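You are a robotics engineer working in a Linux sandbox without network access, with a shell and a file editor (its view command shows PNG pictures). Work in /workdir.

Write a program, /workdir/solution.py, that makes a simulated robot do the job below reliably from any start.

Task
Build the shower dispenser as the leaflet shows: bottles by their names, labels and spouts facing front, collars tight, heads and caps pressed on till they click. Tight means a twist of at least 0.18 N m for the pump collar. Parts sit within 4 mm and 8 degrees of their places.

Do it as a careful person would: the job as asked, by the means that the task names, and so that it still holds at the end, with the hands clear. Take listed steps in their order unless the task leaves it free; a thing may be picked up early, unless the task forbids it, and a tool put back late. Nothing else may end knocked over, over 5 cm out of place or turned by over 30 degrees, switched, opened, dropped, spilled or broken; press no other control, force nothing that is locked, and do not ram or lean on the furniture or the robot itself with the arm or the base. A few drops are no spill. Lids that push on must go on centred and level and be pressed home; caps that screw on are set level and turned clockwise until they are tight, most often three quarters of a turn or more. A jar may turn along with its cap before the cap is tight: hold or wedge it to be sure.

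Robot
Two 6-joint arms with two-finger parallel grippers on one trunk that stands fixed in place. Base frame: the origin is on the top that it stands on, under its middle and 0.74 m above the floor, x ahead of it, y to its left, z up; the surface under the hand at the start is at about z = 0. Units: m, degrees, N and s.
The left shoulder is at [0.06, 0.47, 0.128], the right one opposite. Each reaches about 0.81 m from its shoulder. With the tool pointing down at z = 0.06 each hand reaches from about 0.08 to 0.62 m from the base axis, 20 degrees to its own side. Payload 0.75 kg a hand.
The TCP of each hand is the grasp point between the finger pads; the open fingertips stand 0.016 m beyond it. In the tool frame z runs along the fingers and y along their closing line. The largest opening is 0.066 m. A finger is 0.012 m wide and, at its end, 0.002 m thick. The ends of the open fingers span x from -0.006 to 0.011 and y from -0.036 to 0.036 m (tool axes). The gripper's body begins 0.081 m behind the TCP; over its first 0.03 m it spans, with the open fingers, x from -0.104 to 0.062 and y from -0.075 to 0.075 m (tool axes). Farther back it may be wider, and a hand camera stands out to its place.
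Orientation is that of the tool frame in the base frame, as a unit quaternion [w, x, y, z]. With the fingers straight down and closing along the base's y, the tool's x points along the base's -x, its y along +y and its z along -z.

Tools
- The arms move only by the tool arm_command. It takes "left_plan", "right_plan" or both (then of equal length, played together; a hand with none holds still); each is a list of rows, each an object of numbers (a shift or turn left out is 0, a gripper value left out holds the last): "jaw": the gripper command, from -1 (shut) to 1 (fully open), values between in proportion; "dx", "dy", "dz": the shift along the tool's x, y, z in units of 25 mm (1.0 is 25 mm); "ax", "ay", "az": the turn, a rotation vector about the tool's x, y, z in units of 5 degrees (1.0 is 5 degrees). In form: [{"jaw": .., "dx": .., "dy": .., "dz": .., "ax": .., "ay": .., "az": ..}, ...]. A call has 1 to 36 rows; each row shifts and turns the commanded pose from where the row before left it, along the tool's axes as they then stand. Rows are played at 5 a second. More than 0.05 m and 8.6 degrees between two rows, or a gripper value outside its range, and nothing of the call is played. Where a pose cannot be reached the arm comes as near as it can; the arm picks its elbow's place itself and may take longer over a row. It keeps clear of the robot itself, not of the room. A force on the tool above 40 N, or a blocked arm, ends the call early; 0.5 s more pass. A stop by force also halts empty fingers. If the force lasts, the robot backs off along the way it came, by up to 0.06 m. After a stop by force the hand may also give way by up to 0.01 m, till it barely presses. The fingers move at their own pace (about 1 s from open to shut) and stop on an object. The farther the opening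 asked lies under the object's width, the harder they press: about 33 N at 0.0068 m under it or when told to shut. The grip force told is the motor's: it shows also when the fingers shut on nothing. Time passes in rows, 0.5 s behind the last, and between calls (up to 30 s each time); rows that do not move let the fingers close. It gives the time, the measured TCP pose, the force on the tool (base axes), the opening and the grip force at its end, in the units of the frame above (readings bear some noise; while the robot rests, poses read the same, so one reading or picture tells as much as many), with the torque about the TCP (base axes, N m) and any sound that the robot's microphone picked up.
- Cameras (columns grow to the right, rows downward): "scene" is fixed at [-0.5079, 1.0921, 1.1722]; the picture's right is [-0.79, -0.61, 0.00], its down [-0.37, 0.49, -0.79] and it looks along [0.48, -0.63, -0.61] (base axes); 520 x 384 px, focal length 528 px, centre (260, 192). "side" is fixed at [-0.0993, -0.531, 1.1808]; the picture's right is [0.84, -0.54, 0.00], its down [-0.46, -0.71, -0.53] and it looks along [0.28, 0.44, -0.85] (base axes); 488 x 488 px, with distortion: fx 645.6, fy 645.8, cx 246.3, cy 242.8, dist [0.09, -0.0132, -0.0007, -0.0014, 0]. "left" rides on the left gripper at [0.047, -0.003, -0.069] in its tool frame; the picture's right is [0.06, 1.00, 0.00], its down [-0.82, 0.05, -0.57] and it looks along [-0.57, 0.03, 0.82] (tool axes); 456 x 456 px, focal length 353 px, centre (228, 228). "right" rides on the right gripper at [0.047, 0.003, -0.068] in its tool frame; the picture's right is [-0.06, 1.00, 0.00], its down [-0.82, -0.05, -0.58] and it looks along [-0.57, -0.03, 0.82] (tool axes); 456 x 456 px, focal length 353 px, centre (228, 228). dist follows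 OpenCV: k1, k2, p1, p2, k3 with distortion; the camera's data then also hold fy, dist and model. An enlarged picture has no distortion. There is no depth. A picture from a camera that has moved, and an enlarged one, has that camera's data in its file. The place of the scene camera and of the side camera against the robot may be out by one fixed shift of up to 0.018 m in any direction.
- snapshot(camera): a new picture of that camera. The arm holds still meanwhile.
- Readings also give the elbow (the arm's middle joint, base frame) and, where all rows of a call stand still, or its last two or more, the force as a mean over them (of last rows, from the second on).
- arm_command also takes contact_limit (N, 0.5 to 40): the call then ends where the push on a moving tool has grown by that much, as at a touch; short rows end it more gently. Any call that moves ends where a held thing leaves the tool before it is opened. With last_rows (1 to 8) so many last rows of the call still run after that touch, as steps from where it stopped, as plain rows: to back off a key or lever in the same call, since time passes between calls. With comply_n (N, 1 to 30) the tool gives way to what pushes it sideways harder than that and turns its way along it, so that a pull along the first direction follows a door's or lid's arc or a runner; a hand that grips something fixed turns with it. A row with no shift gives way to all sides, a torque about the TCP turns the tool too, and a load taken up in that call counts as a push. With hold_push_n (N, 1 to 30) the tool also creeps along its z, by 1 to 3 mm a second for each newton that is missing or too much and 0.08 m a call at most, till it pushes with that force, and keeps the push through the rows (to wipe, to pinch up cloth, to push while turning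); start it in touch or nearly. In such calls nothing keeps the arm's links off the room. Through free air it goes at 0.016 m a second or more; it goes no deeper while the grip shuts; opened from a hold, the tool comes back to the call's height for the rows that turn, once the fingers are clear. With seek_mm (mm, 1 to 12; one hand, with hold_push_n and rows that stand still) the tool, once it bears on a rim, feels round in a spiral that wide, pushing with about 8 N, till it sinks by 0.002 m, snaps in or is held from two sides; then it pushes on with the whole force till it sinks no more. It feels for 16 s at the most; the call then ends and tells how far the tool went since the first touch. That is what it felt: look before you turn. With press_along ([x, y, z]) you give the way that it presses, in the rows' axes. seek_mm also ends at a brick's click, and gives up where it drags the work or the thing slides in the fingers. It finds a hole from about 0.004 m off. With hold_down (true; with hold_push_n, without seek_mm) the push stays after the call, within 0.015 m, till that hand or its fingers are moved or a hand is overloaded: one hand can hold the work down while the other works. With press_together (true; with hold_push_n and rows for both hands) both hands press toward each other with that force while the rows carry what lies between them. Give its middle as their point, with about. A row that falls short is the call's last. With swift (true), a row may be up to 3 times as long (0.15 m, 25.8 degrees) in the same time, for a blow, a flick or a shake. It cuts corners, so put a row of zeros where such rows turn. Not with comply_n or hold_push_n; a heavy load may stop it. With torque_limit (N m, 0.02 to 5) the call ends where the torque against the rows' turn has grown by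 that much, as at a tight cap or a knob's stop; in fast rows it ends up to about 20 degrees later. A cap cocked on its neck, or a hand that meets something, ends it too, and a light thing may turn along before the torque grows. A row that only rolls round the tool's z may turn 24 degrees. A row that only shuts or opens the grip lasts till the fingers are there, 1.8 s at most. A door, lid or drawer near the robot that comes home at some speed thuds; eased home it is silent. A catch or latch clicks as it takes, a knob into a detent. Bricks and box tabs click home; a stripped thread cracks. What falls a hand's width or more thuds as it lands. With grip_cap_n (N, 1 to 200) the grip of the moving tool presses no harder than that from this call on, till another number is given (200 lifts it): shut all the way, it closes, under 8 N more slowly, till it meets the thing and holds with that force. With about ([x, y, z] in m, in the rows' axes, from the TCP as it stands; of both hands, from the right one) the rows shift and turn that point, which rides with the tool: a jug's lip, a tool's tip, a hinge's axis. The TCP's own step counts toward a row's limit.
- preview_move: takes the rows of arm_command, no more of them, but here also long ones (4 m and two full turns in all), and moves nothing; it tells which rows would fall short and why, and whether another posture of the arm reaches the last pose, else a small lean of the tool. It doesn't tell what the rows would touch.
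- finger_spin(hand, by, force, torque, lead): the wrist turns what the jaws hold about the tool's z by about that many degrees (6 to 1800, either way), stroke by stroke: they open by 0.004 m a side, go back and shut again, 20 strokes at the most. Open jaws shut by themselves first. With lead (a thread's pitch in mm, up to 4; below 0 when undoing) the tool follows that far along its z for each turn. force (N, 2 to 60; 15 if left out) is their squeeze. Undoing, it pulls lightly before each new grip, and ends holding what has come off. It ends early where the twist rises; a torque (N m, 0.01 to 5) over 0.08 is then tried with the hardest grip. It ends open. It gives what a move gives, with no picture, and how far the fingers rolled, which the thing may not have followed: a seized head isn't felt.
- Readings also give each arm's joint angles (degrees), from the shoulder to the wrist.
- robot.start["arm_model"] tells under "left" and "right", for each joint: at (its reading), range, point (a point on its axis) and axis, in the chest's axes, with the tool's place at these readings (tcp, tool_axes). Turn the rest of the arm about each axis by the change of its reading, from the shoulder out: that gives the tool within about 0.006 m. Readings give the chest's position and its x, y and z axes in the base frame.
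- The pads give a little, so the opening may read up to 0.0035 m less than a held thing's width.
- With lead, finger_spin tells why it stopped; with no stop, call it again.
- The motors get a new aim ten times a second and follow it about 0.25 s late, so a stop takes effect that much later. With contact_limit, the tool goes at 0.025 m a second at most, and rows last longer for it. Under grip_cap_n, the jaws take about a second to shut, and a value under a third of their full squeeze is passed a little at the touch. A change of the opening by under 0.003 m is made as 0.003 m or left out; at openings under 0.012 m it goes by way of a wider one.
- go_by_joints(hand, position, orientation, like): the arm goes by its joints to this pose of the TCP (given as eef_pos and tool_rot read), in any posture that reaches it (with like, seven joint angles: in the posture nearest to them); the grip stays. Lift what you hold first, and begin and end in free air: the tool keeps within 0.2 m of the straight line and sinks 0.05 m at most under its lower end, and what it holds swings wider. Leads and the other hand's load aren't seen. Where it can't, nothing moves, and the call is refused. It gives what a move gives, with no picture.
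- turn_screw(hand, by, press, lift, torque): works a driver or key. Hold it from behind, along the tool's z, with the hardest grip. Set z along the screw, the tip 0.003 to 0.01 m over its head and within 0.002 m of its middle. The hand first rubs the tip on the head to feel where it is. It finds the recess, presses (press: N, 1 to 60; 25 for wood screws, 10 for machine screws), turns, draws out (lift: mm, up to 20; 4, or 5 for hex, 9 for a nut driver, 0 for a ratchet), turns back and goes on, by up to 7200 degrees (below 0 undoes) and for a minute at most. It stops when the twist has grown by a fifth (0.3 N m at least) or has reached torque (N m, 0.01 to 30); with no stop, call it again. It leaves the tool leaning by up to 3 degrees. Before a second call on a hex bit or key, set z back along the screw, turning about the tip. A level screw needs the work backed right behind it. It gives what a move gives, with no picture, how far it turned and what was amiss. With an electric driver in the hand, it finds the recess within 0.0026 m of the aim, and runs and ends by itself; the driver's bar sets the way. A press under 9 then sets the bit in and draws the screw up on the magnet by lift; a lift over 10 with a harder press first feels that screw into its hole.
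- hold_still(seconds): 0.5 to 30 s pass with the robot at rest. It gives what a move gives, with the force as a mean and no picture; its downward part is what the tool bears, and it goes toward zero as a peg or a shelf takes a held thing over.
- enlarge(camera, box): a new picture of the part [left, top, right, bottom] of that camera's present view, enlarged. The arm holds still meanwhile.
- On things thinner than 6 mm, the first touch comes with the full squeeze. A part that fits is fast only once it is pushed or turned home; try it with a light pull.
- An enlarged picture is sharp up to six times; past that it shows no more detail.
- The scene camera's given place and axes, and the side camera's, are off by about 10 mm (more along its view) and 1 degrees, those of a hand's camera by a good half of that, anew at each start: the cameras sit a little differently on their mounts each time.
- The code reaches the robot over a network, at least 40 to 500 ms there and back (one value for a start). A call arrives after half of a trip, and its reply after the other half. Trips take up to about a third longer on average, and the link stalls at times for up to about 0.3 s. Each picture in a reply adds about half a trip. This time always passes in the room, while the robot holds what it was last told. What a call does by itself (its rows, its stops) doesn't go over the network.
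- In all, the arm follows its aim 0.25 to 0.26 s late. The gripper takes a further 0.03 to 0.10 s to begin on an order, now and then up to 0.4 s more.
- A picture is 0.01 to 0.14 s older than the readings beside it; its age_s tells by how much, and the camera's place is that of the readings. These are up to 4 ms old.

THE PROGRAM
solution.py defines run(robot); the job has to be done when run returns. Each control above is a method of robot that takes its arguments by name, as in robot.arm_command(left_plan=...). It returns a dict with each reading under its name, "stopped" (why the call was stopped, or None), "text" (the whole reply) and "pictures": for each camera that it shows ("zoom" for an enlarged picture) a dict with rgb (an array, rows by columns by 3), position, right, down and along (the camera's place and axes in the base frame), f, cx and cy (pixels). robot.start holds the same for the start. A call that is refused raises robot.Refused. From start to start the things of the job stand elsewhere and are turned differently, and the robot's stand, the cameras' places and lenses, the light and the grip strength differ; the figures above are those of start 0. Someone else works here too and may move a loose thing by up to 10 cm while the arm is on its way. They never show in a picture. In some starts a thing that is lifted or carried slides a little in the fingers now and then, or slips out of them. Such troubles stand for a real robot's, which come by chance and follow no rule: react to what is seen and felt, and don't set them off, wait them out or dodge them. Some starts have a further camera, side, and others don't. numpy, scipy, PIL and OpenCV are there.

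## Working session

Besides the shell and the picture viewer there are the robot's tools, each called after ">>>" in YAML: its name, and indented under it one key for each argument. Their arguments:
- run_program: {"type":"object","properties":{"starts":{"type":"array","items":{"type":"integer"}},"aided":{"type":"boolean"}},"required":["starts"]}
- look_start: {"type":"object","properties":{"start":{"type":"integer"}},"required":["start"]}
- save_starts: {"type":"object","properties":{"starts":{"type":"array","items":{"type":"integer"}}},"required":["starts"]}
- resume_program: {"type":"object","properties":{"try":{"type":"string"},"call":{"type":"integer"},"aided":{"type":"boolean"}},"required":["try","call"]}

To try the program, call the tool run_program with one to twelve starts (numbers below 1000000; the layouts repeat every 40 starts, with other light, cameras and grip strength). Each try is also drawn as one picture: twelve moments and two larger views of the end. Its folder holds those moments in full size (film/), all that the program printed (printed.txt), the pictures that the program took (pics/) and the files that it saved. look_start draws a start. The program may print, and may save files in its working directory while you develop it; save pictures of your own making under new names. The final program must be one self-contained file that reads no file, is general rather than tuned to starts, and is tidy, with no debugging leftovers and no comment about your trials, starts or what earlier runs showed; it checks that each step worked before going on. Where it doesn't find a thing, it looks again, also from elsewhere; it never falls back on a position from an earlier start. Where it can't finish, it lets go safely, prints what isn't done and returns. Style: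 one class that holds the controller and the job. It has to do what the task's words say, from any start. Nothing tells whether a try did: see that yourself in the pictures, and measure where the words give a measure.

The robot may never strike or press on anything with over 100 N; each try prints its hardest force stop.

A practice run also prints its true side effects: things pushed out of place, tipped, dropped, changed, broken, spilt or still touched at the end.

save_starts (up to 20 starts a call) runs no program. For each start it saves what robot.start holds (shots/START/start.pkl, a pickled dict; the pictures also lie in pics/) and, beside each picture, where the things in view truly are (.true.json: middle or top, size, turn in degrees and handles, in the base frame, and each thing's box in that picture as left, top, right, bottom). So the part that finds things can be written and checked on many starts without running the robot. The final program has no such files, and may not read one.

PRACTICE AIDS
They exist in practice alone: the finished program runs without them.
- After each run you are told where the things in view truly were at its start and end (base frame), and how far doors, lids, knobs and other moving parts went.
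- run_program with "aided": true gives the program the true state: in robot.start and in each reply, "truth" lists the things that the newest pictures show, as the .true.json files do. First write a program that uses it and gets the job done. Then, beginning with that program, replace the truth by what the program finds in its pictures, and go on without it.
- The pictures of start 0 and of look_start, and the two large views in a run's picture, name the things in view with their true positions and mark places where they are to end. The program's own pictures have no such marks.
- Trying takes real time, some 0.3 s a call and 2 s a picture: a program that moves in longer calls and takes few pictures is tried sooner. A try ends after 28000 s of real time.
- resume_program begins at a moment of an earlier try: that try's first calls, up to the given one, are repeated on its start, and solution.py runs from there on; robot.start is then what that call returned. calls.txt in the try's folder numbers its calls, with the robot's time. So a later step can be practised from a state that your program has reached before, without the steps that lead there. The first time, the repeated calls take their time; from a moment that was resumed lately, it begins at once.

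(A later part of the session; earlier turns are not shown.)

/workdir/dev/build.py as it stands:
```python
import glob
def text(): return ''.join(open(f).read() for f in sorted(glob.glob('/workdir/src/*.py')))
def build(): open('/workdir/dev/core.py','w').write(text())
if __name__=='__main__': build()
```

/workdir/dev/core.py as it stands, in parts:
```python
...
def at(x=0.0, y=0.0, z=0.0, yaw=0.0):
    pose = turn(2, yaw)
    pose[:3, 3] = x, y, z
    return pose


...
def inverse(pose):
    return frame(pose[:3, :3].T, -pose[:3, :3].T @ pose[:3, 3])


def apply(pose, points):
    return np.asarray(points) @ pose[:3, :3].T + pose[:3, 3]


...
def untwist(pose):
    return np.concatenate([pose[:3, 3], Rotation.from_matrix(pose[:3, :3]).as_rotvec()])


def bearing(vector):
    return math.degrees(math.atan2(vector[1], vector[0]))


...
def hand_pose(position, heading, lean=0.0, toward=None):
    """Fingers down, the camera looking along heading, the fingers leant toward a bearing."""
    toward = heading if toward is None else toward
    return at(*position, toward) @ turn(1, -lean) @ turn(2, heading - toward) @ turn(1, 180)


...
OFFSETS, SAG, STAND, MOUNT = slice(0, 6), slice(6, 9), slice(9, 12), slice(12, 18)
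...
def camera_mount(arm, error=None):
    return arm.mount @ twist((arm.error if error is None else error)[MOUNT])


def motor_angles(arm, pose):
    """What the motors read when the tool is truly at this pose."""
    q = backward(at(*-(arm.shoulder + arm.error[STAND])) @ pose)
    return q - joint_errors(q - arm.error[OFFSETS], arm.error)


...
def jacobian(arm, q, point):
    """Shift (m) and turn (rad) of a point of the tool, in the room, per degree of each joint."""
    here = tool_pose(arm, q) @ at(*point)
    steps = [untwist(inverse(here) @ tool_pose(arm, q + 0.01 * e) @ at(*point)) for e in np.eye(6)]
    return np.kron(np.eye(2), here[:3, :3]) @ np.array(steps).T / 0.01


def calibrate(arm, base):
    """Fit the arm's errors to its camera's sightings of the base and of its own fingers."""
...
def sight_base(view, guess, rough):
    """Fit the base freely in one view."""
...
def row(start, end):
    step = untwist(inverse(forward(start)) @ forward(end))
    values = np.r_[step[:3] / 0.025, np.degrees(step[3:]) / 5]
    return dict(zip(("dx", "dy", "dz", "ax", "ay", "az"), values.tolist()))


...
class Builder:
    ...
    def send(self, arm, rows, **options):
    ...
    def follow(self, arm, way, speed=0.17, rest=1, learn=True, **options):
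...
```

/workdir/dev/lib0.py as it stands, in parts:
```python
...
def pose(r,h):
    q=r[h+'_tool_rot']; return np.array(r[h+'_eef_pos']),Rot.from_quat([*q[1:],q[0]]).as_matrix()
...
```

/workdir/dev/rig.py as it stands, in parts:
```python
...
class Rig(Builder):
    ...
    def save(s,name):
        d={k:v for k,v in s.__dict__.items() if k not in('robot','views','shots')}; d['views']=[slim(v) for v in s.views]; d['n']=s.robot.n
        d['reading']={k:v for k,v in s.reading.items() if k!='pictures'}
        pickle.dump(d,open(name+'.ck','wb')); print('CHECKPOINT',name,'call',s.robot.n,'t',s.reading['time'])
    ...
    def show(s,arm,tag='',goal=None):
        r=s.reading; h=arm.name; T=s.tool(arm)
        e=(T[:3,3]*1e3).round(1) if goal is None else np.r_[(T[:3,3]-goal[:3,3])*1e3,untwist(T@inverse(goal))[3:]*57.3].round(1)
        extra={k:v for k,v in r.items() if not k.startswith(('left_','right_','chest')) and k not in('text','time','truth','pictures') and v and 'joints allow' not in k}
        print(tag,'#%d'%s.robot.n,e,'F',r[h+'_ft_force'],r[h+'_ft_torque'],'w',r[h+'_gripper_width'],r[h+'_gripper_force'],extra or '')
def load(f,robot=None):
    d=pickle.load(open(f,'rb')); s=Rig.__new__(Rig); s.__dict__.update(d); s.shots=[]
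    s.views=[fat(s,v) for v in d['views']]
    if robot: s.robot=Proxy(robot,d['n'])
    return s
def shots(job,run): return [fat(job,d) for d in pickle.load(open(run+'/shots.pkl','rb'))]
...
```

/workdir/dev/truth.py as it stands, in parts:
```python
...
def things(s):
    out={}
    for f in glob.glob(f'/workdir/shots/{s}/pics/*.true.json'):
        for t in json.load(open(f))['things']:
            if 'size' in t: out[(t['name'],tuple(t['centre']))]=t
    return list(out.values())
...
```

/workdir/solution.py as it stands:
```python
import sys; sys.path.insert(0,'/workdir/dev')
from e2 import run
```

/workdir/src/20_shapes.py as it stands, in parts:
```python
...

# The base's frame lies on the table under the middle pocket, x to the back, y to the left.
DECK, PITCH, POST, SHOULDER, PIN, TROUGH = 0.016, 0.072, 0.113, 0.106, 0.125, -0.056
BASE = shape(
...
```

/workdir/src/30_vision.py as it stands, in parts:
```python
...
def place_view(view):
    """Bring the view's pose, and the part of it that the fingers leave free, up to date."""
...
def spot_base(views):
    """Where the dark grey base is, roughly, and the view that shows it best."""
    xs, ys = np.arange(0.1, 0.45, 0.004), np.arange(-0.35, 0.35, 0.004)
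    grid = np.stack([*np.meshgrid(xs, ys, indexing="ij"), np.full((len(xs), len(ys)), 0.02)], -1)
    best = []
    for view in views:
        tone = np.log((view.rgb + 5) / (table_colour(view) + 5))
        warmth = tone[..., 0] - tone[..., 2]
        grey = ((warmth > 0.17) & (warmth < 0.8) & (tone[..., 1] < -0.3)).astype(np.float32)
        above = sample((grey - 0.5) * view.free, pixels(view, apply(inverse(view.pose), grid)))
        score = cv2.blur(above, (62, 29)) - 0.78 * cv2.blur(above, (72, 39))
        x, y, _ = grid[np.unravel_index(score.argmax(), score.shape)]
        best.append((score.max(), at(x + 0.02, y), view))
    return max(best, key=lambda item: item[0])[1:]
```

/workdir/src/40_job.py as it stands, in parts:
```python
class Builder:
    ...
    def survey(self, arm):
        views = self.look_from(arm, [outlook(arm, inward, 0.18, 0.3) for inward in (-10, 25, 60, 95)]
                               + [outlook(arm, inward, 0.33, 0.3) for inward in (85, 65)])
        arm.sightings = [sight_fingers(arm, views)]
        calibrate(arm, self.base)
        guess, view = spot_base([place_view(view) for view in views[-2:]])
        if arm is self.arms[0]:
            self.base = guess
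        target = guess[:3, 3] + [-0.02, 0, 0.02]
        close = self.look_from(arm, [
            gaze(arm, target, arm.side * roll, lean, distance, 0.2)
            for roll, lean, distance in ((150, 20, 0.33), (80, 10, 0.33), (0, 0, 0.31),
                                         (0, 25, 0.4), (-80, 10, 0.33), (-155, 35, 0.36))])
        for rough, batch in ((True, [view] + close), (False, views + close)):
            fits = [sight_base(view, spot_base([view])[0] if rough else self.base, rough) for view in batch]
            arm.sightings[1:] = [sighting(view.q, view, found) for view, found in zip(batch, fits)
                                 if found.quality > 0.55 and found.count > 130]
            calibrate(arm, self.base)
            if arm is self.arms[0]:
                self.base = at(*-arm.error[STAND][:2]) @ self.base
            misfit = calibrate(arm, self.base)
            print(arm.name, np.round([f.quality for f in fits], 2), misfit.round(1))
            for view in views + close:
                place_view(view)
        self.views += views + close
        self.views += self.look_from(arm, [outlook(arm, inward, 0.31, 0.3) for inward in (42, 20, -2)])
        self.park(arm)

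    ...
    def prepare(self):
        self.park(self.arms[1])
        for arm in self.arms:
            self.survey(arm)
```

>>> resume_program:
  try: "009_start1"
  call: 64
  aided: true

```text
start 1: the program ran to its end; ended at 191 s after 68 calls; force stops 2, the hardest at 47 N; side effects: none; picture: runs/010_start1/film.png
truly, at the start (base frame, m): lock bar middle [0.198, 0.236, 0.004], turned -102.0 degrees; drip grid middle [0.051, 0.223, 0.007], turned -77.0 degrees; shampoo dispenser bottle middle [0.304, 0.199, 0.056], turned 89.0 degrees; soap pump middle [0.38, -0.314, 0.074], turned -87.0 degrees; conditioner dispenser bottle middle [0.401, 0.252, 0.056], turned -5.0 degrees; soap pump middle [0.383, -0.364, 0.074], turned -87.0 degrees; shower gel dispenser bottle middle [0.321, 0.123, 0.056], turned -110.0 degrees; soap pump middle [0.385, -0.414, 0.074], turned -87.0 degrees; pump collar middle [0.257, -0.312, 0.008], turned -71.0 degrees; pump head middle [0.095, -0.275, 0.009], turned -112.0 degrees; pump collar middle [0.296, -0.376, 0.008], turned -103.0 degrees; pump head middle [0.171, -0.286, 0.009], turned -85.0 degrees; pump collar middle [0.247, -0.46, 0.008], turned -118.0 degrees; pump head middle [0.189, -0.365, 0.009], turned 144.0 degrees; lock cap middle [0.11, -0.068, 0.008], turned -63.0 degrees; lock cap middle [0.07, -0.157, 0.008], turned -33.0 degrees
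truly, at the end (base frame, m): lock bar middle [0.198, 0.236, 0.004], turned -102.0 degrees; drip grid middle [0.051, 0.223, 0.007], turned -77.0 degrees; shampoo dispenser bottle middle [0.304, 0.199, 0.056], turned 89.0 degrees; soap pump middle [0.38, -0.314, 0.074], turned -87.0 degrees; conditioner dispenser bottle middle [0.401, 0.252, 0.056], turned -5.0 degrees; soap pump middle [0.383, -0.364, 0.074], turned -87.0 degrees; shower gel dispenser bottle middle [0.321, 0.123, 0.056], turned -110.0 degrees; soap pump middle [0.385, -0.414, 0.074], turned -87.0 degrees; pump collar middle [0.257, -0.312, 0.008], turned -71.0 degrees; pump head middle [0.095, -0.275, 0.009], turned -112.0 degrees; pump collar middle [0.296, -0.376, 0.008], turned -103.0 degrees; pump head middle [0.171, -0.286, 0.009], turned -85.0 degrees; pump collar middle [0.247, -0.46, 0.008], turned -118.0 degrees; pump head middle [0.189, -0.365, 0.009], turned 144.0 degrees; lock cap middle [0.11, -0.068, 0.008], turned -63.0 degrees; lock cap middle [0.07, -0.157, 0.008], turned -33.0 degrees
lies on the row's line, as far along as the tool got", 'stops so far': '2, the hardest at 47 N', 'stopped in row 2 (right hand)': "the force on the tool changed by as much as was asked; the commanded pose now lies on the row's line, as far along as the tool got"}
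time: 179.7
left_eef_pos: [0.2509, 0.4201, 0.2832]
left_tool_rot: [0.013, 0.131, 0.991, 0.001]
left_ft_force: [-0.1, -0.1, -0.5]
left_ft_torque: [0.0, 0.02, -0.01]
left_gripper_width: 0.066
left_gripper_force: 0.0
left_joint angles: [15.0, -30.4, 0.0, 107.7, -0.3, 101.3, -0.1]
left_elbow: [-0.037, 0.496, 0.4171]
right_eef_pos: [0.2521, -0.1008, 0.0388]
right_tool_rot: [0.0, -0.534, 0.846, -0.001]
right_ft_force: [1.2, 2.7, 2.4]
right_ft_torque: [-0.08, -0.01, -0.01]
right_gripper_width: 0.0
right_gripper_force: 0.2
right_joint angles: [62.6, 19.8, 0.0, 100.6, -0.1, 59.7, -1.9]
right_elbow: [0.133, -0.33, 0.39]
right joints allow a turn about the tool's z of: [170.0, -170.0]
chest position: [0.0001, -0.0, 0.1281]
chest axes: [[1.0, 0.0, 0.0], [0.0, 1.0, 0.0], [0.0, 0.0, 1.0]]
stops so far: 2, the hardest at 47 N
stopped in row 2 (right hand): the force on the tool changed by as much as was asked; the commanded pose now lies on the row's line, as far along as the tool got
still #127 [-0.  -0.9 -7.6 -0.3 -0.1 -0.1] F [-1.1, -2.5, -2.3] [0.13, -0.05, -0.01] w 0.0 0.0 {'stops so far': '2, the hardest at 47 N'}
up30 #128 [-2.  -3.4 11.2 -1.8  0.7 -0.1] F [-0.6, -1.7, -4.5] [0.11, -0.08, 0.03] w 0.0 0.0 {'stops so far': '2, the hardest at 47 N'}
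down20 #129 [-0.2  0.9  6.7  0.  -0.2 -0.1] F [2.9, 3.8, 1.4] [-0.16, 0.05, 0.01] w 0.0 0.0 {'stops so far': '2, the hardest at 47 N'}
push15 #130 [-0.   1.2 -7.4  0.7 -0.6  0.1] F [-3.2, -4.1, 17.2] [-0.32, 0.13, 0.0] w 0.0 0.1 {'stops so far': '2, the hardest at 47 N'}
t_ft_torque: [-0.32, 0.13, 0.0]
right_gripper_width: 0.0
right_gripper_force: 0.1
right_joint angles: [62.7, 19.5, 0.0, 101.1, -0.3, 59.1, -1.9]
right_elbow: [0.1311, -0.331, 0.391]
right joints allow a turn about the tool's z of: [170.0, -170.0]
chest position: [0.0001, -0.0, 0.1281]
chest axes: [[1.0, 0.0, 0.0001], [0.0, 1.0, -0.0001], [-0.0001, 0.0001, 1.0]]
stops so far: 2, the hardest at 47 N
still #131 [-0.   1.2 -7.4  0.7 -0.6  0.1] F [-2.9, -4.9, 16.7] [-0.27, 0.06, -0.01] w 0.0 0.1 {'stops so far': '2, the hardest at 47 N'}
up30 #132 [-3.2 -5.2 -2.1 -1.8  0.7 -0.1] F [0.9, -0.4, -5.2] [0.13, -0.1, 0.03] w 0.0 0.1 {'stops so far': '2, the hardest at 47 N'}
CHECKPOINT end call 132 t 191.4
```

```bash
cd /workdir/dev; head -17 ../runs/010_start1/printed.txt | cut -c1-420 | grep -v '^left\|^time'; cat > c5.py <<'E'
from rig import *
run='../runs/010_start1'; j=load(run+'/end.ck'); A=shots(j,run); arm=j.arms[1]
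for v in A:
    if v.tag=='play':
        f=sight_base(v,j.base,False); T=j.base@inverse(f.pose)@v.pose@inverse(camera_mount(arm)); print('%.2f'%f.quality,(motor_angles(arm,T)-v.q).round(2),(untwist(inverse(j.base)@f.pose)*U).round(2))
for t,c,q,F in pickle.load(open(run+'/D.pkl','rb')):
    J=jacobian(arm,q,(0,0,0))*57.3; print(t,(c-q).round(2),(-J.T@F).round(2))
E
python c5.py
```

```text
hover #103 [-0.3 -0.8 -0.8 -0.5  0.2  0.3] F [-4.0, -6.5, -3.0] [0.21, -0.06, 0.0] w 0.0 25.7 
down #104 [ 0.9  0.9  1.6  0.3 -0.1 -0.2] F [1.0, 1.9, 3.0] [-0.18, 0.06, 0.04] w 0.0 26.1 
down #105 [-0.5  0.4 -1.  -0.1  0.  -0.2] F [0.9, 0.4, 3.5] [-0.14, 0.07, -0.01] w 0.0 26.1 
down #106 [-0.7  0.5 -0.   0.   0.1 -0.2] F [0.5, 1.7, 2.6] [-0.13, 0.08, -0.01] w 0.0 25.7 
down #107 [ 1.6 -1.2  0.2  0.   0.1  0.1] F [1.4, 2.7, 2.3] [-0.13, 0.12, -0.05] w 0.0 25.8 
down #108 [ 1.  -0.1  0.5  0.  -0.2  0.2] F [1.4, 1.2, 3.1] [-0.12, 0.13, 0.0] w 0.0 26.2 
press -0.008 #110 [-0.7 -0.6 -7.7 -0.2  0.1 -0.2] F [1.2, 0.9, 12.0] [-0.14, 0.11, -0.02] w 0.0 25.7 
press -0.012 #112 [-0.7 -0.6 -7.7 -0.2  0.1 -0.2] F [-1.7, -0.5, 16.5] [-0.25, 0.13, 0.02] w 0.0 25.6 
press -0.016 #114 [-0.8 -0.6 -7.6  0.  -0.2 -0.2] F [-3.5, -3.2, 23.1] [-0.5, 0.23, -0.03] w 0.0 25.7 
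press -0.02 #116 [-0.8 -0.7 -7.6  0.1 -0.1 -0.2] F [-4.2, -7.2, 28.8] [-0.6, 0.37, 0.01] w 0.0 25.6 
stopped: stopped in row 5 (right hand): the force on the tool passed its limit at 43 N (the readings are from after the stop); the commanded pose is now the measured one
press -0.025 #118 [-0.8 -0.7 -7.5  0.4 -0.2 -0.3] F [0.4, -0.6, -0.3] [0.04, -0.04, -0.01] w 0.0 0.1 {'stopped': 'stopped in row 5 (right hand): the force on the tool passed its limit at 43 N (the readings are from after the stop); the commanded pose is now the measured one', 'stops so far': '1, the hardest at 43 N', 'stopped in row 5 (right hand)': 'the force on the tool passed its limit at 43 N (the readings are fr
press -0.03 #120 [ 0.2  1.4 -7.2  1.8 -0.6 -0.2] F [-4.4, -6.4, 38.0] [-0.77, 0.34, -0.01] w 0.0 0.1 {'stops so far': '1, the hardest at 43 N'}
stopped: stopped in row 4 (right hand): the force on the tool passed its limit at 47 N (the readings are from after the stop); the commanded pose is now the measured one
press -0.035 #122 [ 0.3  1.4 -7.1  1.9 -0.8 -0.2] F [0.0, 1.3, 1.3] [-0.05, -0.05, 0.02] w 0.0 0.0 {'stopped': 'stopped in row 4 (right hand): the force on the tool passed its limit at 47 N (the readings are from after the stop); the commanded pose is now the measured one', 'stops so far': '2, the hardest at 47 N', 'stopped in row 4 (right hand)': 'the force on the tool passed its limit at 47 N (the readings are from
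up #124 [-2.2 -2.1 18.2 -0.1  0.5 -0.2] F [0.2, -0.8, -3.9] [0.1, -0.16, 0.0] w 0.0 0.0 {'stops so far': '2, the hardest at 47 N'}
down #125 [ 0.2  1.5  5.1  1.  -0.2 -0.1] F [0.7, 0.3, 1.6] [-0.11, 0.12, -0.06] w 0.0 0.1 {'stops so far': '2, the hardest at 47 N'}
0.87 [ 0.09  0.1  -0.18 -0.07  0.18  0.16] [ 0.05  0.08 -0.16  0.11 -0.01  0.05]
0.89 [ 0.19 -0.01 -0.04 -0.17  0.09  0.27] [ 0.12  0.23 -0.14  0.09  0.09  0.04]
0.89 [ 0.08  0.09 -0.15 -0.06  0.18  0.15] [ 0.11  0.26 -0.04  0.13 -0.02  0.05]
0.89 [ 0.07  0.09 -0.14 -0.07  0.17  0.17] [-0.04  0.31 -0.02  0.12 -0.02  0.09]
0.88 [ 0.11  0.13 -0.17 -0.09  0.13  0.2 ] [-0.06 -0.05  0.01  0.11 -0.    0.07]
0.91 [ 0.13  0.05 -0.12 -0.1   0.16  0.22] [ 0.12  0.25 -0.15  0.11  0.01  0.07]
0.90 [ 0.1   0.08 -0.17 -0.06  0.19  0.19] [ 0.18  0.17 -0.18  0.11 -0.03  0.07]
0.87 [ 0.08  0.09 -0.15 -0.1   0.16  0.15] [-0.13  0.25 -0.08  0.12  0.02  0.05]
0.90 [ 0.08  0.11 -0.18 -0.09  0.18  0.15] [-0.09  0.18 -0.12  0.13  0.    0.05]
0.88 [ 0.15  0.05 -0.1  -0.14  0.14  0.27] [-0.01  0.32 -0.07  0.12  0.04  0.09]
0.87 [ 0.13  0.04 -0.16 -0.11  0.25  0.23] [ 0.17  0.53 -0.33  0.14  0.01  0.08]
0.88 [ 0.08  0.14 -0.23 -0.05  0.24  0.16] [ 0.16  0.16 -0.14  0.15 -0.05  0.07]
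free [-0.2  -0.89 -0.55  0.22  0.29 -0.  ] [-0.09 -0.88 -0.57 -0.07  0.15 -0.02]
free [-0.27 -1.06 -0.3   0.83 -0.18 -0.54] [ 0.2  -1.24 -1.23  0.14 -0.23 -0.01]
free [-0.15 -1.39 -0.17  0.47 -0.07  0.09] [-0.01 -1.33 -1.28 -0.    0.13  0.01]
free [-0.25  0.25  0.35  0.48  0.   -0.23] [-0.05  0.74  0.76 -0.06  0.12 -0.  ]
free [-0.12 -1.01 -0.64  0.57  0.21 -0.19] [ 0.14 -1.15 -1.28  0.13 -0.25  0.02]
free [-0.37 -1.05  0.14  0.63  0.13 -0.48] [-0.11  0.25  2.28 -0.01  1.21  0.  ]
free [-0.29  0.3   0.2   0.38  0.06 -0.27] [-0.15  0.69  0.78 -0.16  0.21 -0.01]
free [-0.3  -1.07 -0.51  0.83  0.3  -0.47] [ 0.17 -0.9  -0.5   0.19  0.15  0.04]
free [-0.19 -1.13 -0.38  0.45 -0.12 -0.39] [ 0.2  -0.98 -0.86  0.05 -0.1  -0.03]
free [-0.55  0.07  0.18  0.6   0.21 -0.69] [-0.01  0.57  0.44 -0.05  0.08 -0.02]
free [-0.12 -1.09 -0.55  0.49  0.2  -0.39] [ 0.27 -1.11 -1.31  0.1  -0.16 -0.03]
free [-0.16 -1.18  0.23  0.55  0.26 -0.24] [ 0.11  0.14  1.91 -0.01  1.03 -0.01]
free [-0.34  0.07  0.61  0.57 -0.17 -0.07] [-0.28  1.09  1.19 -0.08  0.17  0.04]
free [-0.19 -0.08  0.62  0.58 -0.13 -0.52] [ 0.07  1.25  1.24  0.03  0.15 -0.01]
free [-0.5  -0.12  0.67  0.48 -0.18 -0.72] [-0.02  1.11  1.24 -0.03  0.24 -0.01]
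free [-0.2  -0.07  0.64  0.25 -0.22 -0.29] [-0.16  1.12  1.17 -0.15  0.18 -0.05]
free [ 0.11 -0.03  0.68  0.4  -0.19  0.14] [0.18 1.32 1.29 0.02 0.19 0.  ]
press [ 0.03 -0.    0.7   0.6  -0.48 -0.2 ] [ 0.36  4.06  2.86  0.11  0.09 -0.02]
press [-0.21  0.38  0.97  0.6  -1.14 -0.4 ] [-0.46  6.77  3.82 -0.17 -0.47  0.02]
press [-0.26  0.98  0.9   0.69 -1.31 -0.49] [-0.49  8.37  3.62 -0.2  -1.46 -0.03]
press [-0.21  1.43  1.07  0.57 -1.87 -0.38] [-0.14 10.61  3.88 -0.09 -2.33  0.01]
press [0. 0. 0. 0. 0. 0.] [-0.28 13.99  5.1  -0.11 -2.34 -0.01]
press [-0.05  3.05  0.77  0.16 -1.52  0.06] [-0.17 13.88  5.83 -0.06 -2.35 -0.01]
press [0. 0. 0. 0. 0. 0.] [ 0.13 15.5   6.36  0.11 -2.03  0.02]
free [ 0.17 -1.31 -0.5  -0.06  0.24  0.18] [ 0.02 -1.52 -1.09  0.1   0.06  0.  ]
free [ 0.23  0.89 -0.06 -0.38  0.27  0.32] [ 0.02  1.06  1.12 -0.1   0.2  -0.06]
```

```bash
cd /workdir/dev
python - <<'E'
s=open('rig.py').read()
s=s.replace("and 'joints allow' not in k}","and 'joints allow' not in k and not k.startswith('stop')}")
open('rig.py','w').write(s)
E
cat > e3.py <<'E'
from rig import *
def run(robot):
    j=load('/workdir/runs/009_start1/cal.ck',robot); L,arm=j.arms; h=arm.name
    P=hand_pose(apply(j.base,(0,0,.18)),bearing(j.base[:3,3]-arm.shoulder))
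    j.follow(arm,[motor_angles(arm,P)],rest=2)
    for k,st,n in((0,.04,14),(3,.08,9),(4,.08,10),(5,.1,8)):
        for s in(1,-1):
            out=[]; p0=np.array(j.reading[h+'_eef_pos']); q0=arm.q; d=jacobian(arm,arm.q,(0,0,0))[:3,k]
            for i in range(n):
                c=arm.command+s*st*np.eye(6)[k]; j.send(arm,[row(arm.command,c)]); arm.command=c
                out.append((j.reading[h+'_eef_pos']-p0)@d/(d@d) if k<5 else (arm.q-q0)[5])
            print(k,s*st,np.round(out,2))
E
sed -i 's/e2/e3/' ../solution.py
```

```text
(no output)
```

>>> resume_program:
  try: "009_start1"
  call: 64
  aided: true

```text
start 1: the program ran to its end; ended at 185 s after 83 calls; force stops 0; side effects: none; picture: runs/011_start1/film.png
truly, at the start (base frame, m): lock bar middle [0.198, 0.236, 0.004], turned -102.0 degrees; drip grid middle [0.051, 0.223, 0.007], turned -77.0 degrees; shampoo dispenser bottle middle [0.304, 0.199, 0.056], turned 89.0 degrees; soap pump middle [0.38, -0.314, 0.074], turned -87.0 degrees; conditioner dispenser bottle middle [0.401, 0.252, 0.056], turned -5.0 degrees; soap pump middle [0.383, -0.364, 0.074], turned -87.0 degrees; shower gel dispenser bottle middle [0.321, 0.123, 0.056], turned -110.0 degrees; soap pump middle [0.385, -0.414, 0.074], turned -87.0 degrees; pump collar middle [0.257, -0.312, 0.008], turned -71.0 degrees; pump head middle [0.095, -0.275, 0.009], turned -112.0 degrees; pump collar middle [0.296, -0.376, 0.008], turned -103.0 degrees; pump head middle [0.171, -0.286, 0.009], turned -85.0 degrees; pump collar middle [0.247, -0.46, 0.008], turned -118.0 degrees; pump head middle [0.189, -0.365, 0.009], turned 144.0 degrees; lock cap middle [0.11, -0.068, 0.008], turned -63.0 degrees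; lock cap middle [0.07, -0.157, 0.008], turned -33.0 degrees
truly, at the end (base frame, m): lock bar middle [0.198, 0.236, 0.004], turned -102.0 degrees; drip grid middle [0.051, 0.223, 0.007], turned -77.0 degrees; shampoo dispenser bottle middle [0.304, 0.199, 0.056], turned 89.0 degrees; soap pump middle [0.38, -0.314, 0.074], turned -87.0 degrees; conditioner dispenser bottle middle [0.401, 0.252, 0.056], turned -5.0 degrees; soap pump middle [0.383, -0.364, 0.074], turned -87.0 degrees; shower gel dispenser bottle middle [0.321, 0.123, 0.056], turned -110.0 degrees; soap pump middle [0.385, -0.414, 0.074], turned -87.0 degrees; pump collar middle [0.257, -0.312, 0.008], turned -71.0 degrees; pump head middle [0.095, -0.275, 0.009], turned -112.0 degrees; pump collar middle [0.296, -0.376, 0.008], turned -103.0 degrees; pump head middle [0.171, -0.286, 0.009], turned -85.0 degrees; pump collar middle [0.247, -0.46, 0.008], turned -118.0 degrees; pump head middle [0.189, -0.365, 0.009], turned 144.0 degrees; lock cap middle [0.11, -0.068, 0.008], turned -63.0 degrees; lock cap middle [0.07, -0.157, 0.008], turned -33.0 degrees
0 0.04 [0.01 0.09 0.16 0.18 0.21 0.21 0.24 0.25 0.29 0.35 0.36 0.44 0.44 0.46]
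0 -0.04 [ 0.03  0.04  0.04  0.04  0.04  0.04  0.04  0.03  0.03  0.02 -0.06 -0.07 -0.15 -0.16]
3 0.08 [-0.01 -0.05 -0.06 -0.08  0.    0.03  0.03  0.03  0.13]
3 -0.08 [ 0.04  0.04  0.05  0.05  0.05  0.05 -0.1  -0.12 -0.39]
4 0.08 [-0.   -0.   -0.01  0.01  0.01  0.05  0.66  0.66  0.63  0.66]
4 -0.08 [ 0.   -0.   -0.   -0.03 -0.05 -0.08 -0.36 -0.38 -0.41 -0.45]
5 0.1 [0.01 0.25 0.24 0.23 0.27 0.26 0.77 0.78]
5 -0.1 [-0.01 -0.01 -0.01 -0.01 -0.45 -0.45 -0.47 -0.47]
```

```bash
cd /workdir/dev; python - <<'E'
from truth import *
import collections
D=collections.defaultdict(list)
for s in range(40):
    for t in things(s):
        x,y,_=t['centre']; sg=1 if y>0 else -1
        D[t['name'].split()[-1]].append((np.degrees(np.arctan2(.47-sg*y,x-.06)),np.hypot(x-.06,.47-sg*y)))
for k,v in D.items():
    v=np.array(v); print(k,np.percentile(v[:,0],[0,3,50,97,100]).round(),np.percentile(v[:,1],[0,3,50,97,100]).round(3))
E
python - <<'E'
s=open('/workdir/src/30_vision.py').read()
s=s.replace("at(x + 0.02, y), view","at(x + 0.02, y, FEET), view")
open('/workdir/src/30_vision.py','w').write(s)
s=open('/workdir/src/20_shapes.py').read()
s=s.replace("""# The base's frame lies on the table under the middle pocket, x to the back, y to the left.
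DECK, PITCH, POST, SHOULDER, PIN, TROUGH = 0.016,""","""# The base's frame lies in its underside, under the middle pocket: x to the back, y to the left.
FEET, DECK, PITCH, POST, SHOULDER, PIN, TROUGH = 0.003, 0.016,""")
open('/workdir/src/20_shapes.py','w').write(s)
s=open('/workdir/src/40_job.py').read()
s+='''        shift = np.mean([arm.error[STAND] for arm in self.arms], 0) * [1, 1, 0]
        self.base = at(*-shift) @ self.base
        for arm in self.arms:
            calibrate(arm, self.base)
        for view in self.views:
            place_view(view)
'''
open('/workdir/src/40_job.py','w').write(s)
E
cat > e4.py <<'E'
from rig import *
def run(robot):
    j=Rig(robot); j.prepare(); j.save('cal'); print(j.base[:3,3],[a.error[STAND] for a in j.arms])
E
sed -i 's/e3/e4/' ../solution.py
```

```text
bar [ 5.  8. 30. 85. 98.] [0.153 0.179 0.267 0.454 0.513]
grid [ 21.  22.  78. 109. 115.] [0.172 0.188 0.257 0.521 0.535]
bottle [-25.  -8.  30.  52.  60.] [0.206 0.252 0.389 0.573 0.599]
pump [ 4. 11. 32. 47. 50.] [0.299 0.34  0.437 0.538 0.558]
collar [ 3. 16. 43. 60. 74.] [0.187 0.213 0.352 0.521 0.567]
head [10. 20. 66. 90. 97.] [0.129 0.147 0.302 0.434 0.46 ]
cap [44. 60. 78. 87. 90.] [0.238 0.297 0.418 0.475 0.476]
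stand [33. 33. 33. 33. 33.] [0.325 0.325 0.325 0.325 0.325]
```

```bash
cd /workdir; sed -i 's/outlook(arm, inward, 0.18, 0.3) for inward in (-10, 25, 60, 95)/outlook(arm, inward, 0.17, 0.3, -8) for inward in (-12, 25, 62, 100)/' src/40_job.py
```

```text
(no output)
```

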